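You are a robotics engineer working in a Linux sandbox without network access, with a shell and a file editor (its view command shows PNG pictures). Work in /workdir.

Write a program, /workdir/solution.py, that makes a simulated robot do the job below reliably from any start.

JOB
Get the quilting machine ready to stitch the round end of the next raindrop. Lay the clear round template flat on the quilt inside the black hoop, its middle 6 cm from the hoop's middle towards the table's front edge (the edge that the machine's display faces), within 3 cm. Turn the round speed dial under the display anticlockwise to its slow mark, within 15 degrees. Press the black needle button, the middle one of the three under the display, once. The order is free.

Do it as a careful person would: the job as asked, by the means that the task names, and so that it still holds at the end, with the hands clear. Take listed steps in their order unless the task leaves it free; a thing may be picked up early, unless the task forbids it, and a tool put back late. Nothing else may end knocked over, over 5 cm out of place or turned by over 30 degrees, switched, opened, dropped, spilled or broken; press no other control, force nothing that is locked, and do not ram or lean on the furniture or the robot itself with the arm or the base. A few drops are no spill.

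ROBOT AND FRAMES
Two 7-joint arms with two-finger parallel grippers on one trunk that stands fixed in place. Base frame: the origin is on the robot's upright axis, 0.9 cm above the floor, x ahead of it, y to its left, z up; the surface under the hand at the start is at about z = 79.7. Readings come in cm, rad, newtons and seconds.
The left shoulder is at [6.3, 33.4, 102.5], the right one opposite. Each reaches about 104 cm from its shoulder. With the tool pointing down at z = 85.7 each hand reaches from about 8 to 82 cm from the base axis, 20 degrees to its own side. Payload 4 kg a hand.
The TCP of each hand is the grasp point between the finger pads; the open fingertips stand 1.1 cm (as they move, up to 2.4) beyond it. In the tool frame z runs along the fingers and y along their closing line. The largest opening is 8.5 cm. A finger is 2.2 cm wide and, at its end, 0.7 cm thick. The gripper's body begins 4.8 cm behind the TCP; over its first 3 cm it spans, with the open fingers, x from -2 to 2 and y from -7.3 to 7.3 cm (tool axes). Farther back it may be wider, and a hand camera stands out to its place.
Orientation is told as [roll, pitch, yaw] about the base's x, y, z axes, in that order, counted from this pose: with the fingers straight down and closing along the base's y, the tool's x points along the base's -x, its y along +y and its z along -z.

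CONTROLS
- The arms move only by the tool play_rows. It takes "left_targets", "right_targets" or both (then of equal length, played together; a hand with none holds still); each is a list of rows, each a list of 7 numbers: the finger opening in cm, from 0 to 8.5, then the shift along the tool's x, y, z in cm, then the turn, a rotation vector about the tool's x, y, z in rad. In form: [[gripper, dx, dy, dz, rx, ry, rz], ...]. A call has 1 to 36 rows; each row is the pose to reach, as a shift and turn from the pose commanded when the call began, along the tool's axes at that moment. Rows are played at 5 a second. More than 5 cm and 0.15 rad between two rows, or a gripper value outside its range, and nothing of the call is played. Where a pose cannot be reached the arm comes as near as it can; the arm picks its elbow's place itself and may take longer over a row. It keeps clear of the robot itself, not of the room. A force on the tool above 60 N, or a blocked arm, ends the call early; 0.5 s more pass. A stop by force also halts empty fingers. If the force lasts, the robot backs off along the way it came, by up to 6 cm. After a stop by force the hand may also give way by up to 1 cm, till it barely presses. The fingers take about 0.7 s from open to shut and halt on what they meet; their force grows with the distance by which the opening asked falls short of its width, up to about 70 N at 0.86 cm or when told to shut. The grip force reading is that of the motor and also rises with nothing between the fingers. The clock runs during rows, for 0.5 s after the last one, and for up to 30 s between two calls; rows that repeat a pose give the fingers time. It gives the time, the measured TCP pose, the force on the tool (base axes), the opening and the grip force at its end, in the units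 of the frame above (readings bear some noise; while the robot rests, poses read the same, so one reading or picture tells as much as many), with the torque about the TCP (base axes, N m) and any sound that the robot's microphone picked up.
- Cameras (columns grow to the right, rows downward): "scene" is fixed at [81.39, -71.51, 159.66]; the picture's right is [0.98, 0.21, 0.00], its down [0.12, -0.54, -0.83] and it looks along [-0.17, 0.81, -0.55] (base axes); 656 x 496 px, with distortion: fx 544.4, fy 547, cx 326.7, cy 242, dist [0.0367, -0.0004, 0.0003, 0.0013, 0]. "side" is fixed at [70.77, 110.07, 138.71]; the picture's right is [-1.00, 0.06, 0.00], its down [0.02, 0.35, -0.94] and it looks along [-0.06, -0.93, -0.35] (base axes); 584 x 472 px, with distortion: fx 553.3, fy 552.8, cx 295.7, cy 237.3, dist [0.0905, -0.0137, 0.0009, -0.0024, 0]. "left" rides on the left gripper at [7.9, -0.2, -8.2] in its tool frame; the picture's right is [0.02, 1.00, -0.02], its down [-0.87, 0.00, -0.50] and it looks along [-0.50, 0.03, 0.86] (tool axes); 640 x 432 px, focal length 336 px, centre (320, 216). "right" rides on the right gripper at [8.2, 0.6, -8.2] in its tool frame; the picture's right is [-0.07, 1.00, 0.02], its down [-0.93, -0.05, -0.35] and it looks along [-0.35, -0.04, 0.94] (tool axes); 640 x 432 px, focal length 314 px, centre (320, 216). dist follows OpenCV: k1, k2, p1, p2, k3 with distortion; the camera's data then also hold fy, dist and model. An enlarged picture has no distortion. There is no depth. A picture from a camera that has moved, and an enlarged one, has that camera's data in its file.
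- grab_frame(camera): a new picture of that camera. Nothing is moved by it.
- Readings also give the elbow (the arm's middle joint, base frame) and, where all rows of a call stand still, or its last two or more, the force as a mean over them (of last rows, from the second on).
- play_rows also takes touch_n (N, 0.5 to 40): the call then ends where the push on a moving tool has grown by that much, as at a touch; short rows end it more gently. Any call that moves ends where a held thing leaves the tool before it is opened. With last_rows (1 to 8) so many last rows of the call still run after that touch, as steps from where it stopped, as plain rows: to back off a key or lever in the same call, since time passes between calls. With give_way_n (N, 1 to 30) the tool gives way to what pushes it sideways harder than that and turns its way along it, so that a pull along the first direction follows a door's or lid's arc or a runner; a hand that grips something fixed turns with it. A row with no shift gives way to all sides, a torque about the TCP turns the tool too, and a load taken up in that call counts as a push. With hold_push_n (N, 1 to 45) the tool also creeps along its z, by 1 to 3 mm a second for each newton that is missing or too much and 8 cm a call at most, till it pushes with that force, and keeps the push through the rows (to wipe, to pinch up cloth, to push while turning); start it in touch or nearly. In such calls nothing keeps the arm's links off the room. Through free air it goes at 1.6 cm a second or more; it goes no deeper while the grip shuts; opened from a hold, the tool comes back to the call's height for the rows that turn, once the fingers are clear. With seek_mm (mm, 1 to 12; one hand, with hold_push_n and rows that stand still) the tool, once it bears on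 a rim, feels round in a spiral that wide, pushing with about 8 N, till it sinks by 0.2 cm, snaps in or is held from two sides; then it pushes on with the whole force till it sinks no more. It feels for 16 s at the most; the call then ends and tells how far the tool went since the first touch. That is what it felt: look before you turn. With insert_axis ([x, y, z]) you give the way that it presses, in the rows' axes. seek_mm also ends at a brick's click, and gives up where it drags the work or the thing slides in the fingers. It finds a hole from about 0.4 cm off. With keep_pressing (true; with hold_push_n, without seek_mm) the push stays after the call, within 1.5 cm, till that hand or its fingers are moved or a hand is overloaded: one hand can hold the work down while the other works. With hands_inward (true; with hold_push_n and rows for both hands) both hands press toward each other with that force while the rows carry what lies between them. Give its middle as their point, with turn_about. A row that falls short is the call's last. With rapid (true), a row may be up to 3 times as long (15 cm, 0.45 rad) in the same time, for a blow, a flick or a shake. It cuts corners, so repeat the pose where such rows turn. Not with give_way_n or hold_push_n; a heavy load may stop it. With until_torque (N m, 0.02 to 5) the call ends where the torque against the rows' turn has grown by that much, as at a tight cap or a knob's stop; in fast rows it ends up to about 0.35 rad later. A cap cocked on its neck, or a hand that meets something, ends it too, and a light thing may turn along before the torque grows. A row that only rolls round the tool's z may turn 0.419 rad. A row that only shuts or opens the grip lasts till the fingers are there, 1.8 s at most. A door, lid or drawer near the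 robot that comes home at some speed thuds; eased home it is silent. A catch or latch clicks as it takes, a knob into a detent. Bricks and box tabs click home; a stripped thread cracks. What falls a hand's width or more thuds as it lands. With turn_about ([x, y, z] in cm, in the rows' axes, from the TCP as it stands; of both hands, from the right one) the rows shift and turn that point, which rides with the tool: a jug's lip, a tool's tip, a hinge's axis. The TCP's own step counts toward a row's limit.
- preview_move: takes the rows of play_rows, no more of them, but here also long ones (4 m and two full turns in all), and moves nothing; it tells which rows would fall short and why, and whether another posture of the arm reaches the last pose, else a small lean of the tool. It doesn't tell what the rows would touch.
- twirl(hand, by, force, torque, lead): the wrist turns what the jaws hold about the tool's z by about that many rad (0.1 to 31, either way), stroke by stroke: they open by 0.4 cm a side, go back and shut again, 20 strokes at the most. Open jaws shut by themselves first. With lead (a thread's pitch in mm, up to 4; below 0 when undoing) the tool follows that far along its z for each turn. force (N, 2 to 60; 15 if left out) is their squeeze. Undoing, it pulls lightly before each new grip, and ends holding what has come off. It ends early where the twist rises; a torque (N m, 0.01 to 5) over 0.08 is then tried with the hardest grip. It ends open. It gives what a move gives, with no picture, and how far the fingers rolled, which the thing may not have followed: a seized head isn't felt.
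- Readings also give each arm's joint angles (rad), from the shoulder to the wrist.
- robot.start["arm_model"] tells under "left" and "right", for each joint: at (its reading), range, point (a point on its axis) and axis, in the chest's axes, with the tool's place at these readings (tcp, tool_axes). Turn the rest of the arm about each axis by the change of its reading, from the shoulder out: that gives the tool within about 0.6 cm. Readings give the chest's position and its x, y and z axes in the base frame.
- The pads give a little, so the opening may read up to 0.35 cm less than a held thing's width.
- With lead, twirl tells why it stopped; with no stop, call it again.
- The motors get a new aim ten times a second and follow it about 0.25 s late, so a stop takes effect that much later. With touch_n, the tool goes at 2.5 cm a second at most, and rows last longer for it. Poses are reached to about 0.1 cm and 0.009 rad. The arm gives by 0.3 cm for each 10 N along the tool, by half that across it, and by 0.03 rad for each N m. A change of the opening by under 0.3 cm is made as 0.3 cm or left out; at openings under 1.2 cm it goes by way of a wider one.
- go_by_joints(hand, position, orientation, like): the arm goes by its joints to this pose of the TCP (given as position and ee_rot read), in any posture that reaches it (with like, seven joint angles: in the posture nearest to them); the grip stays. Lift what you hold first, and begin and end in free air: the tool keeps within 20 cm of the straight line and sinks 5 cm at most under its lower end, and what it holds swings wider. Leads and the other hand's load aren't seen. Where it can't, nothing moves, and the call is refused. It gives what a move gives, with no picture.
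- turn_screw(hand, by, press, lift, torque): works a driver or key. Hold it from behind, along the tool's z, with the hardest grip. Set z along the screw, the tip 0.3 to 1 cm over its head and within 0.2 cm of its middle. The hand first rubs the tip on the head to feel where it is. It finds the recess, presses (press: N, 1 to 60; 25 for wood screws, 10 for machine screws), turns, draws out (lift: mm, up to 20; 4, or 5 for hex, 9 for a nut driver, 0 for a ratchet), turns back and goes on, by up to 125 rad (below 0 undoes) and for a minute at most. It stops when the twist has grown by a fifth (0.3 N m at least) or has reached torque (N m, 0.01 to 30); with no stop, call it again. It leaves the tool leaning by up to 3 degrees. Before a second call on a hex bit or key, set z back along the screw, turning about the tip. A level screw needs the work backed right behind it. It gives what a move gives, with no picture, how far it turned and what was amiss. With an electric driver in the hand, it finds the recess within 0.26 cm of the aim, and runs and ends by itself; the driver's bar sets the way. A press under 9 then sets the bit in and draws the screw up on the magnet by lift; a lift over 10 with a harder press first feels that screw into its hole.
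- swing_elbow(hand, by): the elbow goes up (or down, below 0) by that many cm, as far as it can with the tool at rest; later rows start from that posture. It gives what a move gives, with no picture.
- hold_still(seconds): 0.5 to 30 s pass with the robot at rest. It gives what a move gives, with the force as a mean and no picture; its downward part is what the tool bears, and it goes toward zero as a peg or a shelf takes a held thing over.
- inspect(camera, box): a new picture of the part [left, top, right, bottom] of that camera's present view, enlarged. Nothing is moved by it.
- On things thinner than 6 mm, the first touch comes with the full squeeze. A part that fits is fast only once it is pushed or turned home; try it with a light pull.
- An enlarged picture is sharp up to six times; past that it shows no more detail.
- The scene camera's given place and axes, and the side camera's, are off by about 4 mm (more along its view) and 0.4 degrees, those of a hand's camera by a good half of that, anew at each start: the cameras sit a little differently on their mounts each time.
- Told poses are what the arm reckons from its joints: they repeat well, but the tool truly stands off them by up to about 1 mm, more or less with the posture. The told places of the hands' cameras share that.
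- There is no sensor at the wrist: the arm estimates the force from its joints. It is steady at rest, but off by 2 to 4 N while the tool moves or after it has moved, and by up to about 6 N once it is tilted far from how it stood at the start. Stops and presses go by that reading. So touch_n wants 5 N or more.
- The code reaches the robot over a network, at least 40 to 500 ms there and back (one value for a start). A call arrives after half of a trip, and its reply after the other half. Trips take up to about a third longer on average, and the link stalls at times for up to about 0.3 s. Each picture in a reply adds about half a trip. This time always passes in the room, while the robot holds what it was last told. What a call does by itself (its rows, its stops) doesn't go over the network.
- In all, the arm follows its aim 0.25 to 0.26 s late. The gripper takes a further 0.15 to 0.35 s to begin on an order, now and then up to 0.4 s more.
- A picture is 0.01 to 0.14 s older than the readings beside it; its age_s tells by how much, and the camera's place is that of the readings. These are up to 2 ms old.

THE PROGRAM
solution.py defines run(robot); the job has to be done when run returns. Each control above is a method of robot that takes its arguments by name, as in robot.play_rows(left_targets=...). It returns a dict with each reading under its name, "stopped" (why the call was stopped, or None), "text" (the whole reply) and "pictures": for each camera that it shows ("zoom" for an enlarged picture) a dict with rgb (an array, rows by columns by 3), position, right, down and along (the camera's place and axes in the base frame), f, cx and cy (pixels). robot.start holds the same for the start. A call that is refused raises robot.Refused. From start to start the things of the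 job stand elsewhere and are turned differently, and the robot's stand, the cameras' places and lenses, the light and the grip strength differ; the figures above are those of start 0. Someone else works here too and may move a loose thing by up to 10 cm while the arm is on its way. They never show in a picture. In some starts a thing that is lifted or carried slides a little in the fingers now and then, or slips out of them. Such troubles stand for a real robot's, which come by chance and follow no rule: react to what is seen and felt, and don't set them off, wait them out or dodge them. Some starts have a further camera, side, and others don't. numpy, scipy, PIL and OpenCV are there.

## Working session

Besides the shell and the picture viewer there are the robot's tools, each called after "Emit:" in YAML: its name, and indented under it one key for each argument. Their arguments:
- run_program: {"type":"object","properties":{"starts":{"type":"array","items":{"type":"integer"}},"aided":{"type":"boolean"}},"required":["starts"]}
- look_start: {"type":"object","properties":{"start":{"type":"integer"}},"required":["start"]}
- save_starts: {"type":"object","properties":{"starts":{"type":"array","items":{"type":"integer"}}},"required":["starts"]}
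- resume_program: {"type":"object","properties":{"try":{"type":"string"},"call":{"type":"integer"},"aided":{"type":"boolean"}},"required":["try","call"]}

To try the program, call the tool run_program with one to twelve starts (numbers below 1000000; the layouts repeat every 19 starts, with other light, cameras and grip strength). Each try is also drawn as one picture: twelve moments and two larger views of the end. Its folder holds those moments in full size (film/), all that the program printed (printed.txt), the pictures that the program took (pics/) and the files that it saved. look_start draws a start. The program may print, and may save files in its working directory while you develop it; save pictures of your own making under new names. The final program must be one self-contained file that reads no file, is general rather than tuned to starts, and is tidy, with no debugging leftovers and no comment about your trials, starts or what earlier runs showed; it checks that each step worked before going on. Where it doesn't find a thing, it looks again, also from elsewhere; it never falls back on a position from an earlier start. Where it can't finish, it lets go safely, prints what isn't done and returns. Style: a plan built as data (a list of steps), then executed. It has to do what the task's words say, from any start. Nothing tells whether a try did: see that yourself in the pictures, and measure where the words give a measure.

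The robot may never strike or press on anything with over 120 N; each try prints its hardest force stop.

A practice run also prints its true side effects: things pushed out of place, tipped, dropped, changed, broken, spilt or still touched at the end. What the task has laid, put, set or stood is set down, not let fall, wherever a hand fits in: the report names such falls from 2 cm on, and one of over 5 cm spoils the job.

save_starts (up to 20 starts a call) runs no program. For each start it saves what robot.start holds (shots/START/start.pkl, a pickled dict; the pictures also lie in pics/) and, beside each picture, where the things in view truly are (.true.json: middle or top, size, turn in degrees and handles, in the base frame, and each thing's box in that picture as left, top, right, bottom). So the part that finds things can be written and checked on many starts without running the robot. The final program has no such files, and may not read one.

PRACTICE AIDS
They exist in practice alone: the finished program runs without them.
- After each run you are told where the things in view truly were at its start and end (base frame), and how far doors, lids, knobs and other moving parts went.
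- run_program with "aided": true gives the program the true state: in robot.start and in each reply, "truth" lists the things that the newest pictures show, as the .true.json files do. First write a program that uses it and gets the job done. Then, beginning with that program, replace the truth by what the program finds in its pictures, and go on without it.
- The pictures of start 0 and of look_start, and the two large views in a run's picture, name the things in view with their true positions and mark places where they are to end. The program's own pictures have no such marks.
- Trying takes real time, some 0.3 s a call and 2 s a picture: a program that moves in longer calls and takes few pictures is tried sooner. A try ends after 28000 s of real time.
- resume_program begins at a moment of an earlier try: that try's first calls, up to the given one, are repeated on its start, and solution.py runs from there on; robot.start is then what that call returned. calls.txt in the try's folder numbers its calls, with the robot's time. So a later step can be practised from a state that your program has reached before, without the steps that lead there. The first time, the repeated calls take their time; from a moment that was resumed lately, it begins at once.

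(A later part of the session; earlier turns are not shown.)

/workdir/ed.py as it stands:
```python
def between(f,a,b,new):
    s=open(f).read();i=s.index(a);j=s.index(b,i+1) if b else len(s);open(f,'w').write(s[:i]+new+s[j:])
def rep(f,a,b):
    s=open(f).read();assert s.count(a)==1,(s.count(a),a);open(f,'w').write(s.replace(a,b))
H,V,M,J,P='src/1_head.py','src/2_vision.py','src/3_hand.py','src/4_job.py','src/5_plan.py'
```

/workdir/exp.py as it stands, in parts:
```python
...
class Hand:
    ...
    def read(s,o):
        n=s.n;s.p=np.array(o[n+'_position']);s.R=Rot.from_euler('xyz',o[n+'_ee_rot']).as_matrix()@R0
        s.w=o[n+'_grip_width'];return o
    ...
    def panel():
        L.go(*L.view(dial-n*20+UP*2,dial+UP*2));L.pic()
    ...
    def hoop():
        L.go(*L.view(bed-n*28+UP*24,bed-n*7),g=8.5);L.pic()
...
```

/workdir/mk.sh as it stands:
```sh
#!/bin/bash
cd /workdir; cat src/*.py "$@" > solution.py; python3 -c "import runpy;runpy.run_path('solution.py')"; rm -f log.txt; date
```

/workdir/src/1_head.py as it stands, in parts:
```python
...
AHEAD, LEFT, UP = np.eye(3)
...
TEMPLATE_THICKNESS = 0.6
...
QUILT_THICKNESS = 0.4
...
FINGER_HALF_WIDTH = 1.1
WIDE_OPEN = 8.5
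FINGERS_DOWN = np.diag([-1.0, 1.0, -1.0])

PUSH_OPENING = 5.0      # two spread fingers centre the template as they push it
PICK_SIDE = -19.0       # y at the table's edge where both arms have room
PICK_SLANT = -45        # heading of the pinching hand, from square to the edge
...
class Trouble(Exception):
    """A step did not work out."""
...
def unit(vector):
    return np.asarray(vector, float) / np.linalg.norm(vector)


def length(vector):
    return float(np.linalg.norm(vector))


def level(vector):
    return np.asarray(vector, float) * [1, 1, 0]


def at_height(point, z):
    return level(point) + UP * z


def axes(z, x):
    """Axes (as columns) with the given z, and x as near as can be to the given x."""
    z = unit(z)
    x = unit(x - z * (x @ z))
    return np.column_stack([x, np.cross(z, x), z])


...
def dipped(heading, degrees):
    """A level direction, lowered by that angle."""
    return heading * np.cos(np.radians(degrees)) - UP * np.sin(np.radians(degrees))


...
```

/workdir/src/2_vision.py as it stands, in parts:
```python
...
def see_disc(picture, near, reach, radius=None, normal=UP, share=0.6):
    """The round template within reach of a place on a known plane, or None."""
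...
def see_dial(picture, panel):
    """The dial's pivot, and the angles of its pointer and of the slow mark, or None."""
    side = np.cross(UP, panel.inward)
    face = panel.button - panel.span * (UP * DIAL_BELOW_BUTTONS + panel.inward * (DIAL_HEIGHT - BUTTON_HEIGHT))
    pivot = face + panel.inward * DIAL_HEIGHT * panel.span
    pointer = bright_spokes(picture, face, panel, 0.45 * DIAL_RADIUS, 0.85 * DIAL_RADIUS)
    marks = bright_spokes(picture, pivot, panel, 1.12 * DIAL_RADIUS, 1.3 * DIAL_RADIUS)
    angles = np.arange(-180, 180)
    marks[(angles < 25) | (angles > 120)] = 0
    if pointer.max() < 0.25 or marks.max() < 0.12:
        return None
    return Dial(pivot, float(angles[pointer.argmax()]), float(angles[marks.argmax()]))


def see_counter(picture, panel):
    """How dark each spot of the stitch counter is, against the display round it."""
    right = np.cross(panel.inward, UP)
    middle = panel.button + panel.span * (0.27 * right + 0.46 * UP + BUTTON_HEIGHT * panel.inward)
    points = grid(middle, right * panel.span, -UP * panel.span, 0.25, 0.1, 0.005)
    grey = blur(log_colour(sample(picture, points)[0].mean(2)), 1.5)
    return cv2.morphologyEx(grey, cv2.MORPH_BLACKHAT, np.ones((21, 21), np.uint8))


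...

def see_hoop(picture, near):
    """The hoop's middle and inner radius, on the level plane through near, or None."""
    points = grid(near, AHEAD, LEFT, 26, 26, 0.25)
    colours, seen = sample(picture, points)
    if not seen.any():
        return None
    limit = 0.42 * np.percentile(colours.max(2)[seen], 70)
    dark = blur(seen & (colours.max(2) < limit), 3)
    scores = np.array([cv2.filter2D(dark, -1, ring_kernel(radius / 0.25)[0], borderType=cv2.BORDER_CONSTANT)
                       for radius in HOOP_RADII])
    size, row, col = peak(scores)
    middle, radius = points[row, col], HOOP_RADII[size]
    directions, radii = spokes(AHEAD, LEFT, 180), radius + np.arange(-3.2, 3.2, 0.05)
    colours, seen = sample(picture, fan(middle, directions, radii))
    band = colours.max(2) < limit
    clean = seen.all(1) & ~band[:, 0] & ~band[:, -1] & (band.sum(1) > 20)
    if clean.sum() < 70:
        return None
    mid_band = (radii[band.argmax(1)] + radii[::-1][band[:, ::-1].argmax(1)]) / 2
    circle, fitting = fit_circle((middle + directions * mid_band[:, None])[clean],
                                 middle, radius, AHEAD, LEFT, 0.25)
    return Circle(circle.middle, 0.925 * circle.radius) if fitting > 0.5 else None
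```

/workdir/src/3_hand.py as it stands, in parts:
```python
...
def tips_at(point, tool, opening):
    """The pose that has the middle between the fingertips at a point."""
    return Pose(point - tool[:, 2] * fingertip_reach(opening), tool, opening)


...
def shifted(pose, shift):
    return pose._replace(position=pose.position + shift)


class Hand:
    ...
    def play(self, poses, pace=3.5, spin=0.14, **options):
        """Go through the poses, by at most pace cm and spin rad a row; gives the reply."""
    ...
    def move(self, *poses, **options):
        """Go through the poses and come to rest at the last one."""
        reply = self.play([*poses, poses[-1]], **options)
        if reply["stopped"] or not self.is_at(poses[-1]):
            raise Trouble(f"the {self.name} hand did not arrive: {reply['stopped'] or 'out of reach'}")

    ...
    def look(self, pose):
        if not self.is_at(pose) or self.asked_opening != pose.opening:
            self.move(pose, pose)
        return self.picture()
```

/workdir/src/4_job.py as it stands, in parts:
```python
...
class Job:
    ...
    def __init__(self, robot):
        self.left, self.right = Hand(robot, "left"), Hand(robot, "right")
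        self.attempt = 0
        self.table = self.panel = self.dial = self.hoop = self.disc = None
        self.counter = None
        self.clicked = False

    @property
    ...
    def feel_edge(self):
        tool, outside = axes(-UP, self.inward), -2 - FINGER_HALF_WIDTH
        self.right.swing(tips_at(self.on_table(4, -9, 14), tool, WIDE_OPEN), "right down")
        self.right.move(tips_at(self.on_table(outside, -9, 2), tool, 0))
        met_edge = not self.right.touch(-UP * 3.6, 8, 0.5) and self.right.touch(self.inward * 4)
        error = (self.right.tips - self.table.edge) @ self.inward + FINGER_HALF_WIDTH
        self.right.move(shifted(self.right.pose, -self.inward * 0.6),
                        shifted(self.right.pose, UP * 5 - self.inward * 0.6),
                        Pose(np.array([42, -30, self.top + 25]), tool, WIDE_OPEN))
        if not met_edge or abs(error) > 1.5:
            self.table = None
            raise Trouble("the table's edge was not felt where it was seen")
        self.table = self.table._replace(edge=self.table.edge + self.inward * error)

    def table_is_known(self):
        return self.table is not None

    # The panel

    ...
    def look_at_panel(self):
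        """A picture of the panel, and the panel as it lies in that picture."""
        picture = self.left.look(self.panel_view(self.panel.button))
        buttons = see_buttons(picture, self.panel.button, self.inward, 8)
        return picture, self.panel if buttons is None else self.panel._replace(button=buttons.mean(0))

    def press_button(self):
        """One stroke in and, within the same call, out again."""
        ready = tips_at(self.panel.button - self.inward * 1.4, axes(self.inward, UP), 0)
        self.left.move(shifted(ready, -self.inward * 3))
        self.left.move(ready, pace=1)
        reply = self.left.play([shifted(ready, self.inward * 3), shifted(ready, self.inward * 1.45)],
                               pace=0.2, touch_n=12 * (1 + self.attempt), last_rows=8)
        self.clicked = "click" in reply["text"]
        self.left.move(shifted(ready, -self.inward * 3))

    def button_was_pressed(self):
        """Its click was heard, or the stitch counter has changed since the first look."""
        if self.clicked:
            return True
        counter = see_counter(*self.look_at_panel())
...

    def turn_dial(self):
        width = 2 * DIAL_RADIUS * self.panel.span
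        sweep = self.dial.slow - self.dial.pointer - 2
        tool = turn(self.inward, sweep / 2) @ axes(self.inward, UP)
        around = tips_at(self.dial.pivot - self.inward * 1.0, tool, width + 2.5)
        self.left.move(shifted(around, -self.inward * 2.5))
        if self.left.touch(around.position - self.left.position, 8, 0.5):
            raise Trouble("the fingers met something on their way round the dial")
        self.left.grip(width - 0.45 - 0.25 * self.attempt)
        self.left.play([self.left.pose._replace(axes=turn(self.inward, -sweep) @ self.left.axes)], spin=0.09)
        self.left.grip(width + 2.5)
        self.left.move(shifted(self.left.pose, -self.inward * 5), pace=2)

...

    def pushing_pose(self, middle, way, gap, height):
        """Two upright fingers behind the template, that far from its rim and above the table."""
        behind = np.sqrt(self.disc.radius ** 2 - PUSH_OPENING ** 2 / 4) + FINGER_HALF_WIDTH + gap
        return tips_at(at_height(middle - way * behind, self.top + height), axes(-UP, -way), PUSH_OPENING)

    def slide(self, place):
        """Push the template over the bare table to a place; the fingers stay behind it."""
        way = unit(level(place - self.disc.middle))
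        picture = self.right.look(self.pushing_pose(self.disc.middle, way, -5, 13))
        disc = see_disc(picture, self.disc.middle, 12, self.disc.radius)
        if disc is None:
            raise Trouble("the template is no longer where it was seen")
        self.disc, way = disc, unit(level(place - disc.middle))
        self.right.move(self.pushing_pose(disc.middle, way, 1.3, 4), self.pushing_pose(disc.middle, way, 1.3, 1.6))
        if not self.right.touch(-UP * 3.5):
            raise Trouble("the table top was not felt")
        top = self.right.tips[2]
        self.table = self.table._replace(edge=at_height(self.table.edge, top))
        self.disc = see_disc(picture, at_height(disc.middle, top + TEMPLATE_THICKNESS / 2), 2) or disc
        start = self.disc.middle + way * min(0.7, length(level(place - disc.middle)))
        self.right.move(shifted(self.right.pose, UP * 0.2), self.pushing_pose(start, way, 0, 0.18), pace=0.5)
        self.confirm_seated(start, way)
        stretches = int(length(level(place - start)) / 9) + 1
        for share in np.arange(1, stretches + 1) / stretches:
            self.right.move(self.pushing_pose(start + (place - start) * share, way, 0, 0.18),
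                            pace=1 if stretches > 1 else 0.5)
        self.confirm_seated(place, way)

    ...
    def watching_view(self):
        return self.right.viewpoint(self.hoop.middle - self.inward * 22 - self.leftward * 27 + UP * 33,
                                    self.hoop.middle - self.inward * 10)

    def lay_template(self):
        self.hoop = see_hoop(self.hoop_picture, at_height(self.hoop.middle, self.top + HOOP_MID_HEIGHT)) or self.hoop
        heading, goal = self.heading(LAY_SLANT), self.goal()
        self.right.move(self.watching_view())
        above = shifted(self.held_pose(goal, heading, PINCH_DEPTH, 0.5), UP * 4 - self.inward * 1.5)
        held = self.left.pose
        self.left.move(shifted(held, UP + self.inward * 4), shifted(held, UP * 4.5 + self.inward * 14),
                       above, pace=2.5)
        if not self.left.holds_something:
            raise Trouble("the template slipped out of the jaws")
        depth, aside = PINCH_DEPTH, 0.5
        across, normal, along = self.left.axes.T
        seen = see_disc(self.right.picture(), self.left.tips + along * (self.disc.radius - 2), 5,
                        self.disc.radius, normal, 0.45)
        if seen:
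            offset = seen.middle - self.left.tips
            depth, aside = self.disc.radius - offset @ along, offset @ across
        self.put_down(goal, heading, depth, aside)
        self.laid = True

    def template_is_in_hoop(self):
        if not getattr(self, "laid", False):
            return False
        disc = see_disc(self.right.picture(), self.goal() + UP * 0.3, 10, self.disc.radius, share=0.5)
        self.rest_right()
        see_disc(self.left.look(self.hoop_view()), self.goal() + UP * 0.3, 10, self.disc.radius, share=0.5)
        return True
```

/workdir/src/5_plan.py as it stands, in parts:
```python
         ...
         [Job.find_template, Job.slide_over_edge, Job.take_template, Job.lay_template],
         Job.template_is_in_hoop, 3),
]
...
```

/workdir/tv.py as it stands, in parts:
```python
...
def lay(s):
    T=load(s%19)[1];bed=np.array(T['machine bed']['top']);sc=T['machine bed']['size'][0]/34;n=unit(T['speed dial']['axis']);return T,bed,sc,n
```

View /workdir/pics/m.png

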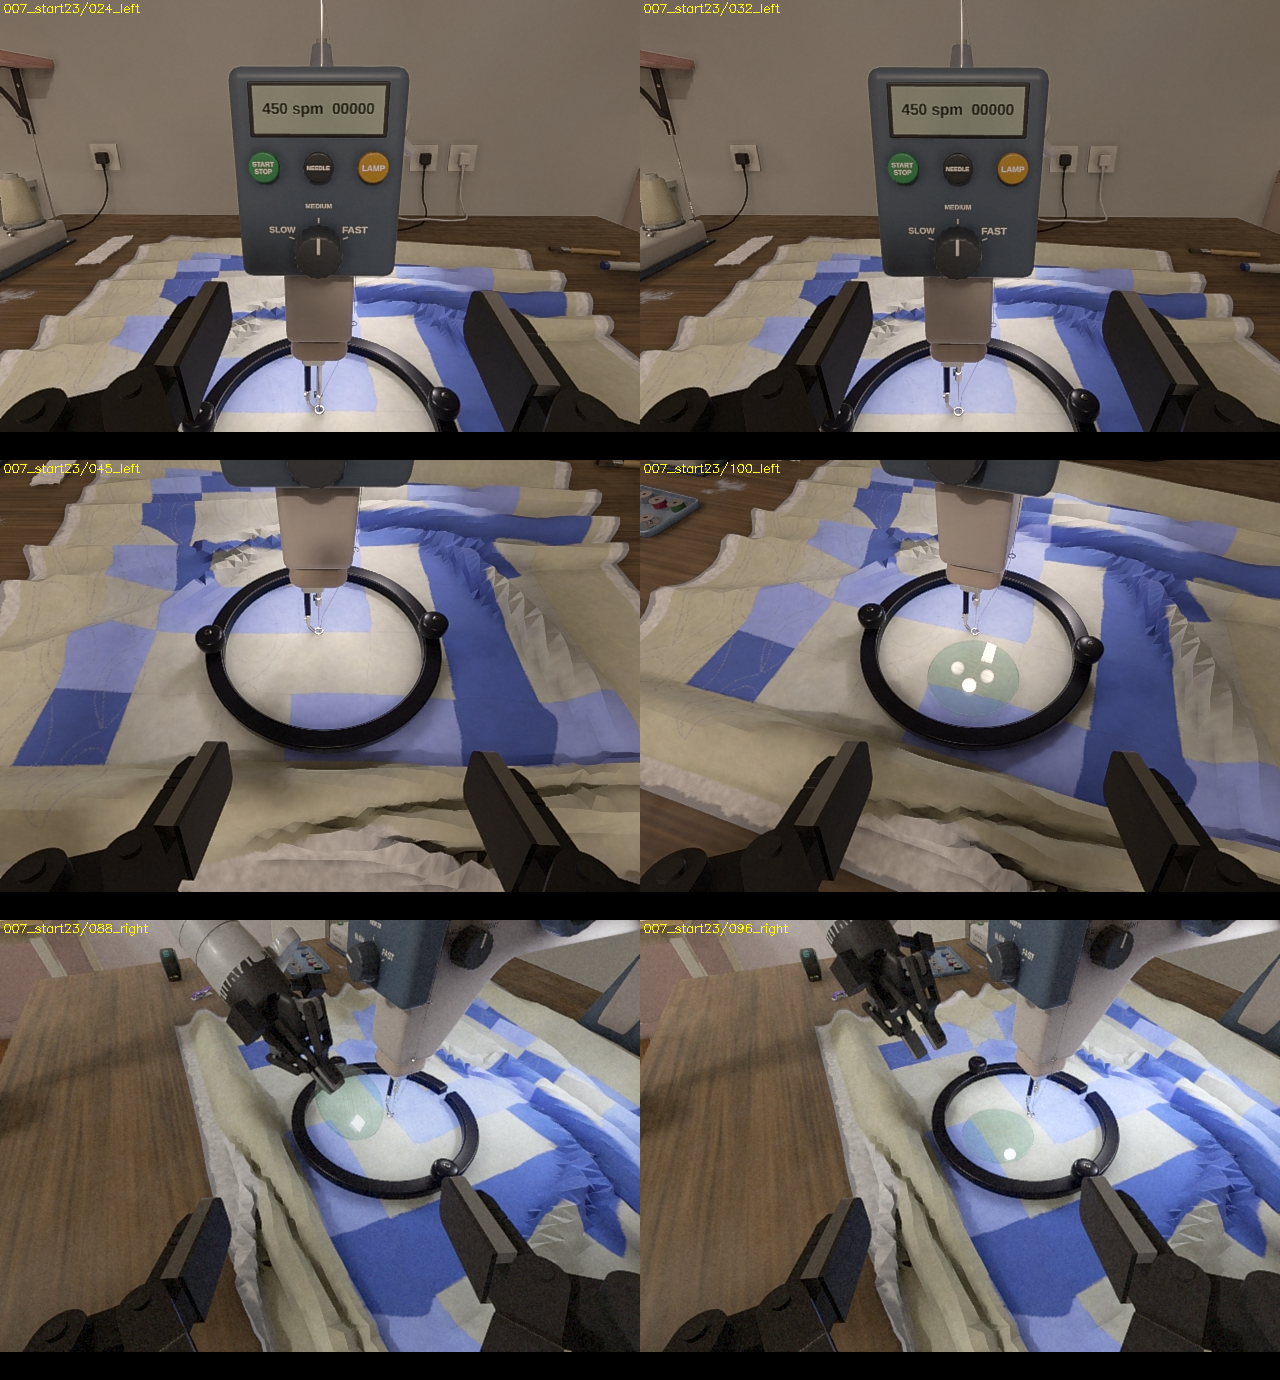

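```bash
cd /workdir && cat > /tmp/e.py <<'EOF'
from ed import *
between(V,'def see_counter','def see_hoop','')
rep(V,'''    side = np.cross(UP, panel.inward)
    face =''','''    face =''')
between(J,'    def press_button','    def turn_dial','''    def press_button(self):
        """One even stroke in and out, with no stop by force that could make the button bounce."""
        touching = tips_at(self.look_at_panel()[1].button, axes(self.inward, UP), 0)
        clear, ready, pressed = (shifted(touching, self.inward * depth)
                                 for depth in (-4.5, -1.4, 0.65 + 0.35 * self.attempt))
        self.left.move(clear)
        self.left.move(ready, pace=1)
        self.clicked = "click" in self.left.play([pressed, pressed, pressed, ready], pace=0.4)["text"]
        self.left.move(clear)

    def button_was_pressed(self):
        return self.clicked

''')
rep(J,'''        self.counter = None
        self.clicked = False
''','''        self.hoop_picture = None
        self.edge_felt = self.clicked = self.lifted = False
''')
rep(J,'''            self.table = None
            raise Trouble("the table's edge was not felt where it was seen")
        self.table = self.table._replace(edge=self.table.edge + self.inward * error)

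    def table_is_known(self):
        return self.table is not None
''','''            raise Trouble("the table's edge was not felt where it was seen")
        self.table = self.table._replace(edge=self.table.edge + self.inward * error)
        self.edge_felt = True

    def table_is_known(self):
        return self.edge_felt
''')
rep(J,'''        held = self.left.pose
''','''        held, self.lifted = self.left.pose, True
''')
between(J,'        self.laid = True',None,'''
    def template_is_in_hoop(self):
        """It lies wholly inside the ring, and so flat on the quilt."""
        if not self.lifted:
            return False
        picture = self.right.look(self.watching_view())
        self.hoop = see_hoop(picture, self.hoop.middle) or self.hoop
        floor = at_height(self.hoop.middle, self.top + QUILT_THICKNESS + TEMPLATE_THICKNESS / 2)
        disc = see_disc(picture, floor, self.hoop.radius, self.disc.radius, share=0.5)
        if disc is None or length(disc.middle - floor) + disc.radius > self.hoop.radius + 0.3:
            return False
        self.disc = disc
        return True
''')
rep(P,"Job.template_is_in_hoop, 3)","Job.template_is_in_hoop, 4)")
EOF
python3 -c "exec(open('/tmp/e.py').read())" && ./mk.sh devlog.py && cat tv.py && python3 -c "
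exec(open('tv.py').read())
for s in range(19):
    T,bed,sc,n=lay(s);t=np.array(T['round quilting template']['centre']);print(s,t,round(57*sc+(t-bed)@n,1),bed,round(sc,2))
"
```

```text
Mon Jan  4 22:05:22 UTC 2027
from lib import *
import time,os
exec(open('src/1_head.py').read()+open('src/2_vision.py').read())
np.set_printoptions(suppress=True,precision=2,linewidth=170)
def lay(s):
    T=load(s%19)[1];bed=np.array(T['machine bed']['top']);sc=T['machine bed']['size'][0]/34;n=unit(T['speed dial']['axis']);return T,bed,sc,n
0 [41.6  7.5 80. ] 8.0 [93.6 18.1 79.7] 1.06
1 [45.  -5.8 73.7] 5.0 [93.2 16.  73.4] 0.97
2 [49.   4.7 70.8] 17.0 [85.  12.3 70.5] 0.94
3 [46.6 -0.9 73.4] 9.9 [92.   7.9 73.1] 0.97
4 [33.6  7.9 79.7] 6.9 [85.6 17.3 79.4] 1.04
5 [48.1  3.7 80.8] 13.2 [95.2  5.2 80.5] 1.05
6 [38.4  4.6 73.5] 7.3 [86.1  7.9 73.2] 0.96
7 [ 54.3 -13.   79.1] 19.6 [94.3 -0.4 78.8] 1.03
8 [44.9  6.1 79.8] 14.2 [89.3 16.8 79.6] 1.04
9 [47.7 -5.3 73.3] 14.6 [88.4  3.5 73. ] 0.96
10 [38.1 -1.7 78.6] 8.6 [88.   9.5 78.3] 1.04
11 [38.5  7.4 78. ] 8.5 [88.7 11.9 77.7] 1.03
12 [38.1  3.9 69.7] 7.4 [83.  10.6 69.4] 0.92
13 [ 48.6 -10.4  70.3] 11.9 [90.5  2.2 70. ] 0.93
14 [50.  -4.5 81.1] 19.9 [88.2 16.5 80.8] 1.06
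15 [39.1 -2.4 81.2] 8.3 [91.6 16.4 80.9] 1.08
16 [ 36.8 -11.   71. ] 4.3 [87.3 -2.  70.8] 0.94
17 [44.7  6.8 70.5] 10.5 [86.9 15.4 70.2] 0.93
18 [53.3 11.1 70.3] 14.2 [91.5 16.8 70. ] 0.92
```

```bash
cd /workdir && cat > /tmp/e.py <<'EOF'
from ed import *
between(J,'    def pushing_pose','        disc = see_disc(picture, self.disc.middle, 12','''    def pushing_pose(self, middle, way, gap, height):
        """Two fingers behind the template, that far from its rim and above the table.

        They stand upright where the arm reaches that far, and lean like a rake beyond.
        """
        behind = np.sqrt(self.disc.radius ** 2 - PUSH_OPENING ** 2 / 4) + gap
        leading_edge = at_height(middle - way * behind, self.top + height)
        for dip in range(90, 44, -1):
            tool = axes(dipped(-way, dip), -way)
            pose = tips_at(leading_edge + tool[:, 0] * FINGER_HALF_WIDTH, tool, PUSH_OPENING)
            if length(pose.position - tool[:, 2] * WRIST_TO_TCP - RIGHT_SHOULDER) < WRIST_REACH:
                break
        return pose

    def slide(self, place):
        """Push the template over the bare table to a place; the fingers stay behind it."""
        way = unit(level(place - self.disc.middle))
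        over = self.pushing_pose(self.disc.middle, way, -5, 0)
        picture = self.right.look(shifted(over, -over.axes[:, 2] * 13))
''')
rep(H,'''WIDE_OPEN = 8.5
''','''WIDE_OPEN = 8.5
WRIST_TO_TCP = 31
WRIST_REACH = 66
RIGHT_SHOULDER = np.array([6.3, -33.4, 102.5])
''')
EOF
python3 -c "exec(open('/tmp/e.py').read())" && ./mk.sh devlog.py
```

```text
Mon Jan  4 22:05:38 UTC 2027
```

Emit:
run_program:
  starts: [39,40,45,52,54,56]
  aided: true

```text
start 39: the program ran to its end; ended at 159 s after 80 calls; force stops 0; side effects: none; picture: runs/009_start39/film.png
truly, at the start (base frame, cm): round quilting template middle [45.0, -5.8, 73.7], turned 142.0 degrees; machine bed top [93.2, 16.0, 73.4], turned -84.0 degrees; speed dial middle [86.3, 15.2, 95.2], turned to 70.0 degrees (shut 0.0, open 140.0); needle up and down button middle [86.9, 15.3, 100.5], slid to -0.0 (shut 0.0, open 0.2)
truly, at the end (base frame, cm): round quilting template middle [86.0, 14.1, 74.0], turned 123.0 degrees; machine bed top [93.2, 16.0, 73.4], turned -84.0 degrees; speed dial middle [86.3, 15.2, 95.2], turned to 0.1 degrees (shut 0.0, open 140.0); needle up and down button middle [86.9, 15.3, 100.5], slid to -0.0 (shut 0.0, open 0.2); start and stop button middle [86.6, 18.6, 100.5], slid to -0.0 (shut 0.0, open 0.2); machine lamp button middle [87.3, 12.0, 100.5], slid to -0.0 (shut 0.0, open 0.2); machine power switch middle [94.7, 19.7, 99.1], turned to 7.0 degrees (shut -7.0, open 7.0); thread tension dial middle [95.1, 12.4, 96.2], turned to 70.0 degrees (shut 0.0, open 140.0); foot lifter lever middle [98.4, 20.5, 93.3], turned to -0.0 degrees (shut 0.0, open 50.0); needle bar middle [93.3, 16.0, 80.8], slid to 3.1 (shut 0.0, open 3.1)
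truly, parts that move: speed dial turns from 0 (shut) to 140 (open) degrees: 70 at the start, 0.1 to 70 on the way, 0.1 at the end; needle up and down button slides from 0 (shut) to 2 (open) mm: -0 at the start, -0 to -0 on the way, -0 at the end; machine lamp button slides from 0 (shut) to 2 (open) mm: -0 at the start, -0 to -0 on the way, -0 at the end; start and stop button slides from 0 (shut) to 2 (open) mm: -0 at the start, -0 to -0 on the way, -0 at the end; machine power switch turns from -7 (shut) to 7 (open) degrees: 7 at the start, 7 to 7 on the way, 7 at the end; thread tension dial turns from 0 (shut) to 140 (open) degrees: 70 at the start, 70 to 70 on the way, 70 at the end; foot lifter lever turns from 0 (shut) to 50 (open) degrees: -0 at the start, -0 to -0 on the way, -0 at the end; quilting foot slides from 0 (shut) to 9 (open) mm: -0 at the start, -0 to -0 on the way, -0 at the end

start 40: the program ran to its end; ended at 177 s after 85 calls; force stops 0; side effects: none; picture: runs/009_start40/film.png
truly, at the start (base frame, cm): round quilting template middle [49.0, 4.7, 70.8], turned -8.0 degrees; machine bed top [85.0, 12.3, 70.5], turned -88.0 degrees; speed dial middle [78.3, 12.1, 91.5], turned to 70.0 degrees (shut 0.0, open 140.0); needle up and down button middle [79.0, 12.1, 96.7], slid to -0.0 (shut 0.0, open 0.2)
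truly, at the end (base frame, cm): round quilting template middle [78.5, 11.4, 71.2], turned -30.0 degrees; machine bed top [85.0, 12.3, 70.5], turned -88.0 degrees; speed dial middle [78.3, 12.1, 91.5], turned to -0.0 degrees (shut 0.0, open 140.0); needle up and down button middle [79.0, 12.1, 96.7], slid to -0.0 (shut 0.0, open 0.2); start and stop button middle [78.9, 15.3, 96.7], slid to -0.0 (shut 0.0, open 0.2); machine lamp button middle [79.1, 8.9, 96.7], slid to -0.0 (shut 0.0, open 0.2); machine power switch middle [86.8, 15.8, 95.3], turned to 7.0 degrees (shut -7.0, open 7.0); thread tension dial middle [86.6, 8.7, 92.5], turned to 70.0 degrees (shut 0.0, open 140.0); foot lifter lever middle [90.4, 16.3, 89.7], turned to -0.0 degrees (shut 0.0, open 50.0); purple clip jaw middle [66.7, 58.3, 71.6], turned to -0.0 degrees (shut 0.0, open 29.0); binding clip middle [66.7, 58.3, 70.9], turned -90.0 degrees; needle bar middle [85.1, 12.3, 77.7], slid to 2.98 (shut 0.0, open 3.0); quilting foot middle [84.9, 13.3, 74.6], slid to -0.0 (shut 0.0, open 0.8); practice quilt square middle [71.3, -46.3, 70.8], its own corners [[59.9, -37.0, 70.8], [61.9, -57.5, 70.8], [82.4, -55.5, 70.9], [80.4, -35.0, 70.8]], 100% lying open; quilting hoop middle [83.3, 11.7, 72.6], turned -88.0 degrees
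truly, parts that move: speed dial turns from 0 (shut) to 140 (open) degrees: 70 at the start, -0 to 70 on the way, -0 at the end; needle up and down button slides from 0 (shut) to 2 (open) mm: -0 at the start, -0 to -0 on the way, -0 at the end; machine lamp button slides from 0 (shut) to 2 (open) mm: -0 at the start, -0 to -0 on the way, -0 at the end; start and stop button slides from 0 (shut) to 2 (open) mm: -0 at the start, -0 to -0 on the way, -0 at the end; machine power switch turns from -7 (shut) to 7 (open) degrees: 7 at the start, 7 to 7 on the way, 7 at the end; thread tension dial turns from 0 (shut) to 140 (open) degrees: 70 at the start, 70 to 70 on the way, 70 at the end; foot lifter lever turns from 0 (shut) to 50 (open) degrees: -0 at the start, -0 to -0 on the way, -0 at the end; handwheel turns from 0 (shut) to 360 (open) degrees: 0 at the start, 0 to 179.1 on the way, 179.1 at the end
While trying to find the table's front edge: the right hand did not arrive: out of reach

start 45: the program ran to its end; ended at 169 s after 80 calls; force stops 0; side effects: none; picture: runs/009_start45/film.png
truly, at the start (base frame, cm): round quilting template middle [54.3, -13.0, 79.1], turned -83.0 degrees; machine bed top [94.3, -0.4, 78.8], turned -95.0 degrees; speed dial middle [86.9, 0.2, 101.7], turned to 70.0 degrees (shut 0.0, open 140.0); needle up and down button middle [87.7, 0.1, 107.4], slid to -0.0 (shut 0.0, open 0.2)
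truly, at the end (base frame, cm): round quilting template middle [85.8, -0.7, 79.5], turned -98.0 degrees; machine bed top [94.3, -0.4, 78.8], turned -95.0 degrees; speed dial middle [86.9, 0.2, 101.7], turned to 0.2 degrees (shut 0.0, open 140.0); needle up and down button middle [87.7, 0.1, 107.4], slid to -0.0 (shut 0.0, open 0.2); purple clip jaw middle [78.5, 52.4, 79.9], turned to -0.0 degrees (shut 0.0, open 29.0); binding clip middle [78.5, 52.4, 79.2], turned -112.0 degrees; start and stop button middle [88.0, 3.6, 107.4], slid to -0.0 (shut 0.0, open 0.2)
truly, parts that move: speed dial turns from 0 (shut) to 140 (open) degrees: 70 at the start, -0 to 70.1 on the way, 0.2 at the end; needle up and down button slides from 0 (shut) to 2 (open) mm: -0 at the start, -0 to -0 on the way, -0 at the end; machine lamp button slides from 0 (shut) to 2 (open) mm: -0 at the start, -0 to -0 on the way, -0 at the end; start and stop button slides from 0 (shut) to 2 (open) mm: -0 at the start, -0 to -0 on the way, -0 at the end; machine power switch turns from -7 (shut) to 7 (open) degrees: 7 at the start, 7 to 7 on the way, 7 at the end; thread tension dial turns from 0 (shut) to 140 (open) degrees: 70 at the start, 70 to 70 on the way, 70 at the end; foot lifter lever turns from 0 (shut) to 50 (open) degrees: -0 at the start, -0 to -0 on the way, -0 at the end; quilting foot slides from 0 (shut) to 9 (open) mm: -0 at the start, -0 to -0 on the way, -0 at the end

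start 52: the program ran to its end; ended at 164 s after 81 calls; force stops 0; side effects: none; picture: runs/009_start52/film.png
truly, at the start (base frame, cm): round quilting template middle [50.0, -4.5, 81.1], turned -135.0 degrees; machine bed top [88.2, 16.5, 80.8], turned -83.0 degrees; speed dial middle [80.7, 15.6, 104.5], turned to 70.0 degrees (shut 0.0, open 140.0); needle up and down button middle [81.5, 15.7, 110.3], slid to -0.0 (shut 0.0, open 0.2)
truly, at the end (base frame, cm): round quilting template middle [81.8, 14.0, 81.6], turned -149.0 degrees; machine bed top [88.2, 16.5, 80.8], turned -83.0 degrees; speed dial middle [80.7, 15.6, 104.5], turned to -0.0 degrees (shut 0.0, open 140.0); needle up and down button middle [81.5, 15.7, 110.3], slid to -0.0 (shut 0.0, open 0.2); start and stop button middle [81.0, 19.3, 110.3], slid to -0.0 (shut 0.0, open 0.2); machine lamp button middle [81.9, 12.1, 110.3], slid to -0.0 (shut 0.0, open 0.2); machine power switch middle [89.9, 20.6, 108.8], turned to 7.0 degrees (shut -7.0, open 7.0); thread tension dial middle [90.3, 12.6, 105.7], turned to 70.0 degrees (shut 0.0, open 140.0); foot lifter lever middle [93.9, 21.5, 102.5], turned to -0.0 degrees (shut 0.0, open 50.0); needle bar middle [88.4, 16.5, 88.9], slid to 3.37 (shut 0.0, open 3.4); quilting foot middle [88.1, 17.6, 85.4], slid to -0.0 (shut 0.0, open 1.0); quilting hoop middle [86.4, 15.7, 83.1], turned -83.0 degrees
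truly, parts that move: speed dial turns from 0 (shut) to 140 (open) degrees: 70 at the start, -0 to 70 on the way, -0 at the end; needle up and down button slides from 0 (shut) to 2 (open) mm: -0 at the start, -0 to -0 on the way, -0 at the end; machine lamp button slides from 0 (shut) to 2 (open) mm: -0 at the start, -0 to -0 on the way, -0 at the end; start and stop button slides from 0 (shut) to 2 (open) mm: -0 at the start, -0 to -0 on the way, -0 at the end; thread tension dial turns from 0 (shut) to 140 (open) degrees: 70 at the start, 70 to 70 on the way, 70 at the end; machine power switch turns from -7 (shut) to 7 (open) degrees: 7 at the start, 7 to 7 on the way, 7 at the end; foot lifter lever turns from 0 (shut) to 50 (open) degrees: -0 at the start, -0 to -0 on the way, -0 at the end; needle bar slides from 0 (shut) to 34 (open) mm: -0 at the start, -0 to 33.7 on the way, 33.7 at the end

start 54: the program ran to its end; ended at 194 s after 79 calls; force stops 0; side effects: none; picture: runs/009_start54/film.png
truly, at the start (base frame, cm): round quilting template middle [34.9, -11.4, 75.5], turned -94.0 degrees; machine bed top [88.6, -1.8, 75.2], turned -96.0 degrees; speed dial middle [81.4, -1.1, 97.6], turned to 70.0 degrees (shut 0.0, open 140.0); needle up and down button middle [82.1, -1.2, 103.1], slid to -0.0 (shut 0.0, open 0.2); start and stop button middle [82.5, 2.2, 103.1], slid to -0.0 (shut 0.0, open 0.2)
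truly, at the end (base frame, cm): round quilting template middle [81.6, -1.7, 75.9], turned -108.0 degrees; machine bed top [88.6, -1.8, 75.2], turned -96.0 degrees; speed dial middle [81.4, -1.1, 97.6], turned to 0.1 degrees (shut 0.0, open 140.0); needle up and down button middle [82.1, -1.2, 103.1], slid to -0.0 (shut 0.0, open 0.2); start and stop button middle [82.5, 2.2, 103.1], slid to -0.0 (shut 0.0, open 0.2); binding clip middle [76.7, 54.3, 75.6], turned -147.0 degrees; machine lamp button middle [81.8, -4.6, 103.1], slid to -0.0 (shut 0.0, open 0.2)
truly, parts that move: speed dial turns from 0 (shut) to 140 (open) degrees: 70 at the start, 0.1 to 70 on the way, 0.1 at the end; needle up and down button slides from 0 (shut) to 2 (open) mm: -0 at the start, -0 to -0 on the way, -0 at the end; start and stop button slides from 0 (shut) to 2 (open) mm: -0 at the start, -0 to -0 on the way, -0 at the end; machine lamp button slides from 0 (shut) to 2 (open) mm: -0 at the start, -0 to -0 on the way, -0 at the end; thread tension dial turns from 0 (shut) to 140 (open) degrees: 70 at the start, 70 to 70 on the way, 70 at the end; machine power switch turns from -7 (shut) to 7 (open) degrees: 7 at the start, 7 to 7 on the way, 7 at the end; foot lifter lever turns from 0 (shut) to 50 (open) degrees: -0 at the start, -0 to -0 on the way, -0 at the end; quilting foot slides from 0 (shut) to 9 (open) mm: -0 at the start, -0 to -0 on the way, -0 at the end

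start 56: the program ran to its end; ended at 200 s after 109 calls; force stops 0; side effects: none; picture: runs/009_start56/film.png
truly, at the start (base frame, cm): round quilting template middle [53.3, 11.1, 70.3], turned -118.0 degrees; machine bed top [91.5, 16.7, 70.0], turned -87.0 degrees; speed dial middle [84.9, 16.4, 90.7], turned to 70.0 degrees (shut 0.0, open 140.0); needle up and down button middle [85.6, 16.5, 95.8], slid to -0.0 (shut 0.0, open 0.2)
truly, at the end (base frame, cm): round quilting template middle [86.2, 15.7, 70.7], turned -136.0 degrees; machine bed top [91.5, 16.7, 70.0], turned -87.0 degrees; speed dial middle [84.9, 16.4, 90.7], turned to 0.4 degrees (shut 0.0, open 140.0); needle up and down button middle [85.6, 16.5, 95.8], slid to -0.0 (shut 0.0, open 0.2); start and stop button middle [85.4, 19.6, 95.8], slid to -0.0 (shut 0.0, open 0.2); machine lamp button middle [85.7, 13.3, 95.8], slid to -0.0 (shut 0.0, open 0.2); machine power switch middle [93.2, 20.2, 94.5], turned to 7.0 degrees (shut -7.0, open 7.0); thread tension dial middle [93.1, 13.2, 91.7], turned to 70.0 degrees (shut 0.0, open 140.0); foot lifter lever middle [96.8, 20.7, 89.0], turned to -0.0 degrees (shut 0.0, open 50.0); needle bar middle [91.6, 16.8, 77.1], slid to 2.94 (shut 0.0, open 3.0); quilting foot middle [91.5, 17.7, 74.1], slid to -0.0 (shut 0.0, open 0.8); quilting hoop middle [89.9, 16.1, 72.1], turned -87.0 degrees
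truly, parts that move: speed dial turns from 0 (shut) to 140 (open) degrees: 70 at the start, 0.2 to 70.1 on the way, 0.4 at the end; needle up and down button slides from 0 (shut) to 2 (open) mm: -0 at the start, -0 to -0 on the way, -0 at the end; machine lamp button slides from 0 (shut) to 2 (open) mm: -0 at the start, -0 to -0 on the way, -0 at the end; start and stop button slides from 0 (shut) to 2 (open) mm: -0 at the start, -0 to -0 on the way, -0 at the end; thread tension dial turns from 0 (shut) to 140 (open) degrees: 70 at the start, 70 to 70 on the way, 70 at the end; machine power switch turns from -7 (shut) to 7 (open) degrees: 7 at the start, 7 to 7 on the way, 7 at the end; foot lifter lever turns from 0 (shut) to 50 (open) degrees: -0 at the start, -0 to -0 on the way, -0 at the end; quilting foot slides from 0 (shut) to 8 (open) mm: -0 at the start, -0 to -0 on the way, -0 at the end
While trying to find the table's front edge: the right hand did not arrive: out of reach
Not done: turn the speed dial to slow
```

```bash
cd /workdir; sed -n 1,16p runs/009_start56/log.txt | cut -c1-150; grep -h "see_dial" runs/009_start56/log.txt; for s in 39 40 45 52 54 56; do echo == $s; grep -A30 "w 0\.[3-7]" runs/009_start$s/log.txt | grep -v "^#.* pl r\|^#.* go\|^--" | cut -c1-130 | sed 's/ q [-0-9. ]*/ /'; done
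```

```text
#1 pl r 1.4 p 31.7 -12.7 114.1 f 0 0 0 w 8.53 q 0.6 0.2 -0.0 1.3 -0.1 1.8 2.6 
#2 pic right [53.3, 11.1, 70.3] 0
#3 pl r 3.9 p 45.7 -12.7 109.7 f -1 0 1 w 8.53 q 0.3 0.7 -0.4 0.8 0.1 2.1 2.7 right hand out of reach, approached as far as the arm can: row 5 (row 5:
#4 pl r 5.8 p 31.6 -18.6 114.1 f 2 0 -0 w 8.53 q 0.1 0.2 -0.4 1.4 0.0 1.8 2.7 
#5 pic right [53.3, 11.1, 70.3] 0
#6 pl r 7.9 p 46.6 -18.7 109.1 f -0 -0 1 w 8.53 q 0.1 0.7 -0.4 0.9 0.1 2.0 2.8 
#7 pic right [53.3, 11.1, 70.3] 0
    > see_table ([40.8, -17.8, 70.0] [1.0, 0.04, 0.0])
#8 go r 18.6 p 44.4 -8.8 85.1 f 0 1 3 w 8.53 q 0.5 0.6 -0.0 1.8 0.0 0.8 -0.5 
#9 pl r 20.2 p 37.3 -9.1 74.4 f 1 2 2 w 0.0 q 0.6 0.7 -0.0 2.0 0.0 0.4 -0.6 
#10 pl r 22.3 p 37.4 -9.1 70.8 f -1 -1 3 w 0.0 q 0.6 0.8 -0.0 2.0 0.0 0.3 -0.6 
#11 pl r 24.6 p 39.0 -9.0 70.8 f -2 1 1 w 0.0 q 0.6 0.8 -0.0 2.0 0.0 0.3 -0.6 stopped in row 9 (right hand): touch; 
#12 pl r 27.8 p 41.9 -30.1 95.0 f 0 2 -1 w 8.47 q 0.1 0.2 -0.0 1.9 -0.0 1.0 -0.0 
#13 go l 36.1 p 56.4 9.5 111.2 f -3 -1 0 w 8.53 q 0.8 0.3 -0.0 2.2 -1.1 -1.0 0.6 
#14 pic left [53.3, 11.1, 70.3] 0
#15 pl l 38.8 p 76.3 16.5 92.9 f -3 1 0 w 8.53 q 0.6 1.1 0.3 1.9 -0.5 -1.2 0.8 
    > see_dial ([85.96, 16.59, 90.74] -3.00 57.00)
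    > see_dial ([85.96, 16.57, 90.75] 62.00 73.00)
    > see_dial ([85.96, 16.57, 90.75] 76.00 58.00)
    > see_dial ([85.96, 16.57, 90.72] 54.00 73.00)
    > see_dial ([85.96, 16.57, 90.73] 75.00 58.00)
== 39
#63 pl l 120.7 p 41.0 -17.7 78.9 f 0 2 0 w 0.56 
    > see_hoop ([91.25, 15.14, 74.57] 11.31)
#66 pl l 132.2 p 82.9 15.7 83.4 f 2 -1 0 w 0.56 
#67 pic right [84.9, 13.6, 81.1] 38
    > see_disc ([85.22, 13.95, 81.17] 4.74 [0.37, -0.49, 0.79])
#68 pl l 133.7 p 84.3 15.6 81.3 f -1 0 1 w 0.56 
#69 pl l 135.4 p 84.2 15.6 79.2 f -2 0 1 w 0.56 
#70 pl l 137.0 p 84.2 15.6 79.2 f -2 0 1 w 1.47 
#71 pl l 139.9 p 82.7 17.8 77.7 f 1 -1 -0 w 3.99 
#72 pl l 142.5 p 79.0 22.8 85.6 f 0 -1 1 w 4.03 
#73 pic right [86.0, 14.1, 74.0] 0
    > see_hoop ([91.66, 15.59, 74.57] 11.49)
    > see_disc ([86.23, 14.4, 74.12] 4.75 [0.0, 0.0, 1.0])
#77 pl l 151.6 p 79.0 22.8 85.6 f 1 -2 1 w 5.04 
#78 pl l 153.4 p 76.1 26.7 95.0 f 2 1 2 w 5.04 
#80 pl l 159.0 p 55.4 30.9 99.4 f 0 1 -0 w 8.5 
== 40
#68 pl l 135.6 p 32.5 -17.6 76.1 f 0 2 -0 w 0.53 
    > see_hoop ([83.13, 11.75, 71.72] 11.11)
#71 pl l 147.4 p 75.0 13.1 80.5 f -1 -0 0 w 0.53 
#72 pic right [77.1, 10.3, 77.8] 37
    > see_disc ([76.82, 10.14, 77.85] 4.64 [0.33, -0.51, 0.79])
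#73 pl l 149.1 p 76.8 13.7 79.0 f -1 1 1 w 0.53 
#74 pl l 150.9 p 76.9 13.7 76.8 f -0 1 3 w 0.53 
#75 pl l 152.6 p 76.8 13.7 76.8 f -0 0 4 w 1.47 
#76 pl l 155.5 p 75.7 15.6 74.9 f 1 1 0 w 4.0 
#77 pl l 158.2 p 72.4 20.8 82.8 f 2 1 -1 w 4.0 
#78 pic right [78.5, 11.4, 71.2] 0
    > see_hoop ([82.8, 11.58, 71.72] 10.94)
    > see_disc ([78.17, 11.38, 71.27] 4.68 [0.0, 0.0, 1.0])
#82 pl l 168.3 p 72.4 20.8 82.8 f 2 -1 -2 w 4.99 
#83 pl l 170.2 p 69.8 24.9 92.1 f 1 1 0 w 4.99 
#85 pl l 176.8 p 55.3 30.8 96.6 f 1 1 0 w 8.47 
== 45
#63 pl l 128.5 p 34.0 -17.5 84.6 f -1 -0 -2 w 0.59 
    > see_hoop ([91.88, -0.62, 79.99] 12.26)
#66 pl l 140.7 p 83.0 1.9 89.0 f -2 0 -2 w 0.59 
#67 pic right [84.9, -1.0, 86.5] 37
    > see_disc ([85.15, -0.9, 86.36] 4.89 [0.26, -0.55, 0.8])
#68 pl l 142.2 p 84.1 1.7 87.5 f -1 -0 -0 w 0.59 
#69 pl l 144.1 p 84.2 1.8 85.3 f -3 -0 -1 w 0.59 
#70 pl l 145.8 p 84.2 1.8 85.2 f -1 -1 -3 w 1.48 
#71 pl l 148.6 p 83.2 3.7 83.4 f -0 -3 -0 w 3.98 
#72 pl l 151.3 p 80.5 9.5 91.0 f -3 -1 -1 w 4.02 
#73 pic right [85.8, -0.7, 79.5] 0
    > see_hoop ([92.13, -0.87, 79.99] 12.11)
    > see_disc ([85.88, -0.72, 79.54] 4.88 [0.0, 0.0, 1.0])
#77 pl l 162.0 p 80.5 9.5 91.0 f -1 -1 -1 w 4.99 
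#78 pl l 163.9 p 78.5 13.9 100.4 f -1 -2 -4 w 4.99 
#80 pl l 168.7 p 55.1 30.6 104.9 f 1 -2 -2 w 8.46 
== 52
#64 pl l 125.0 p 31.3 -17.5 86.9 f -1 -2 -0 w 0.6 
    > see_hoop ([86.54, 15.4, 81.97] 11.75)
#67 pl l 137.0 p 78.1 16.1 91.1 f -3 0 -4 w 0.6 
#68 pic right [80.3, 13.7, 88.5] 38
    > see_disc ([80.48, 13.55, 88.37] 5.09 [0.37, -0.49, 0.79])
#69 pl l 138.6 p 79.4 16.6 89.6 f -2 -0 -2 w 0.6 
#70 pl l 140.5 p 79.5 16.6 87.4 f -2 -1 -2 w 0.6 
#71 pl l 142.1 p 79.5 16.6 87.4 f -2 -0 -1 w 1.48 
#72 pl l 144.9 p 78.0 18.6 85.2 f -1 -2 -1 w 4.0 
#73 pl l 147.5 p 74.3 23.5 93.2 f -1 -2 -3 w 4.0 
#74 pic right [81.8, 14.0, 81.6] 0
    > see_hoop ([86.42, 15.36, 81.97] 11.73)
    > see_disc ([81.95, 13.77, 81.52] 5.08 [0.0, 0.0, 1.0])
#78 pl l 157.0 p 74.4 23.5 93.2 f -1 -0 -2 w 5.0 
#79 pl l 158.8 p 71.4 27.5 102.5 f 0 -2 -2 w 5.0 
#81 pl l 163.9 p 55.4 30.9 106.8 f -0 -2 -1 w 8.53 
== 54
#62 pl l 146.4 p 29.6 -17.6 81.0 f 1 -3 -0 w 0.56 
    > see_hoop ([86.52, -2.2, 76.41] 11.07)
#65 pl l 159.8 p 78.9 0.2 85.3 f 2 -2 -2 w 0.56 
#66 pic right [80.6, -2.6, 82.8] 38
    > see_disc ([80.69, -2.65, 82.73] 4.93 [0.26, -0.56, 0.79])
#67 pl l 162.1 p 80.4 0.2 83.8 f 1 -1 -1 w 0.56 
#68 pl l 164.2 p 80.4 0.1 81.5 f 2 -1 1 w 0.56 
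#69 pl l 166.2 p 80.4 0.1 81.5 f 1 -0 0 w 1.48 
#70 pl l 169.4 p 79.3 2.5 79.6 f 1 -0 0 w 4.0 
#71 pl l 172.4 p 76.8 8.1 87.5 f 1 -3 0 w 4.0 
#72 pic right [81.6, -1.7, 75.9] 0
    > see_hoop ([86.46, -2.51, 76.41] 11.05)
    > see_disc ([81.55, -1.93, 75.96] 4.88 [0.0, 0.0, 1.0])
#76 pl l 185.7 p 76.8 8.1 87.5 f 2 -2 0 w 5.01 
#77 pl l 187.9 p 74.8 12.7 96.8 f -1 -2 -1 w 5.01 
#79 pl l 193.5 p 55.1 30.6 101.2 f 1 -1 -1 w 8.48 
== 56
#92 pl l 160.7 p 40.2 -17.6 75.7 f -3 -0 -0 w 0.55 
    > see_hoop ([89.81, 16.2, 71.25] 10.53)
#95 pl l 172.4 p 82.3 17.3 80.1 f -4 -0 -0 w 0.55 
#96 pic right [84.3, 14.5, 77.4] 38
    > see_disc ([83.74, 14.26, 77.49] 4.68 [0.33, -0.52, 0.79])
#97 pl l 173.9 p 84.4 18.3 78.5 f -4 -0 -2 w 0.55 
#98 pl l 175.6 p 84.4 18.3 76.3 f -2 1 -2 w 0.55 
#99 pl l 177.2 p 84.3 18.3 76.3 f -2 0 -2 w 1.48 
#100 pl l 179.9 p 83.2 20.2 74.5 f -1 0 -1 w 4.0 
#101 pl l 182.5 p 79.9 25.4 82.4 f -2 1 -2 w 4.0 
#102 pic right [86.2, 15.7, 70.7] 0
    > see_hoop ([89.13, 15.94, 71.25] 10.31)
    > see_disc ([85.57, 15.66, 70.8] 4.72 [0.0, 0.0, 1.0])
#106 pl l 191.7 p 79.9 25.4 82.3 f -1 -0 -3 w 4.99 
#107 pl l 193.5 p 77.2 29.5 91.7 f -1 1 -2 w 4.99 
#109 pl l 199.7 p 55.4 30.7 96.1 f -3 -0 -2 w 8.47 
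```

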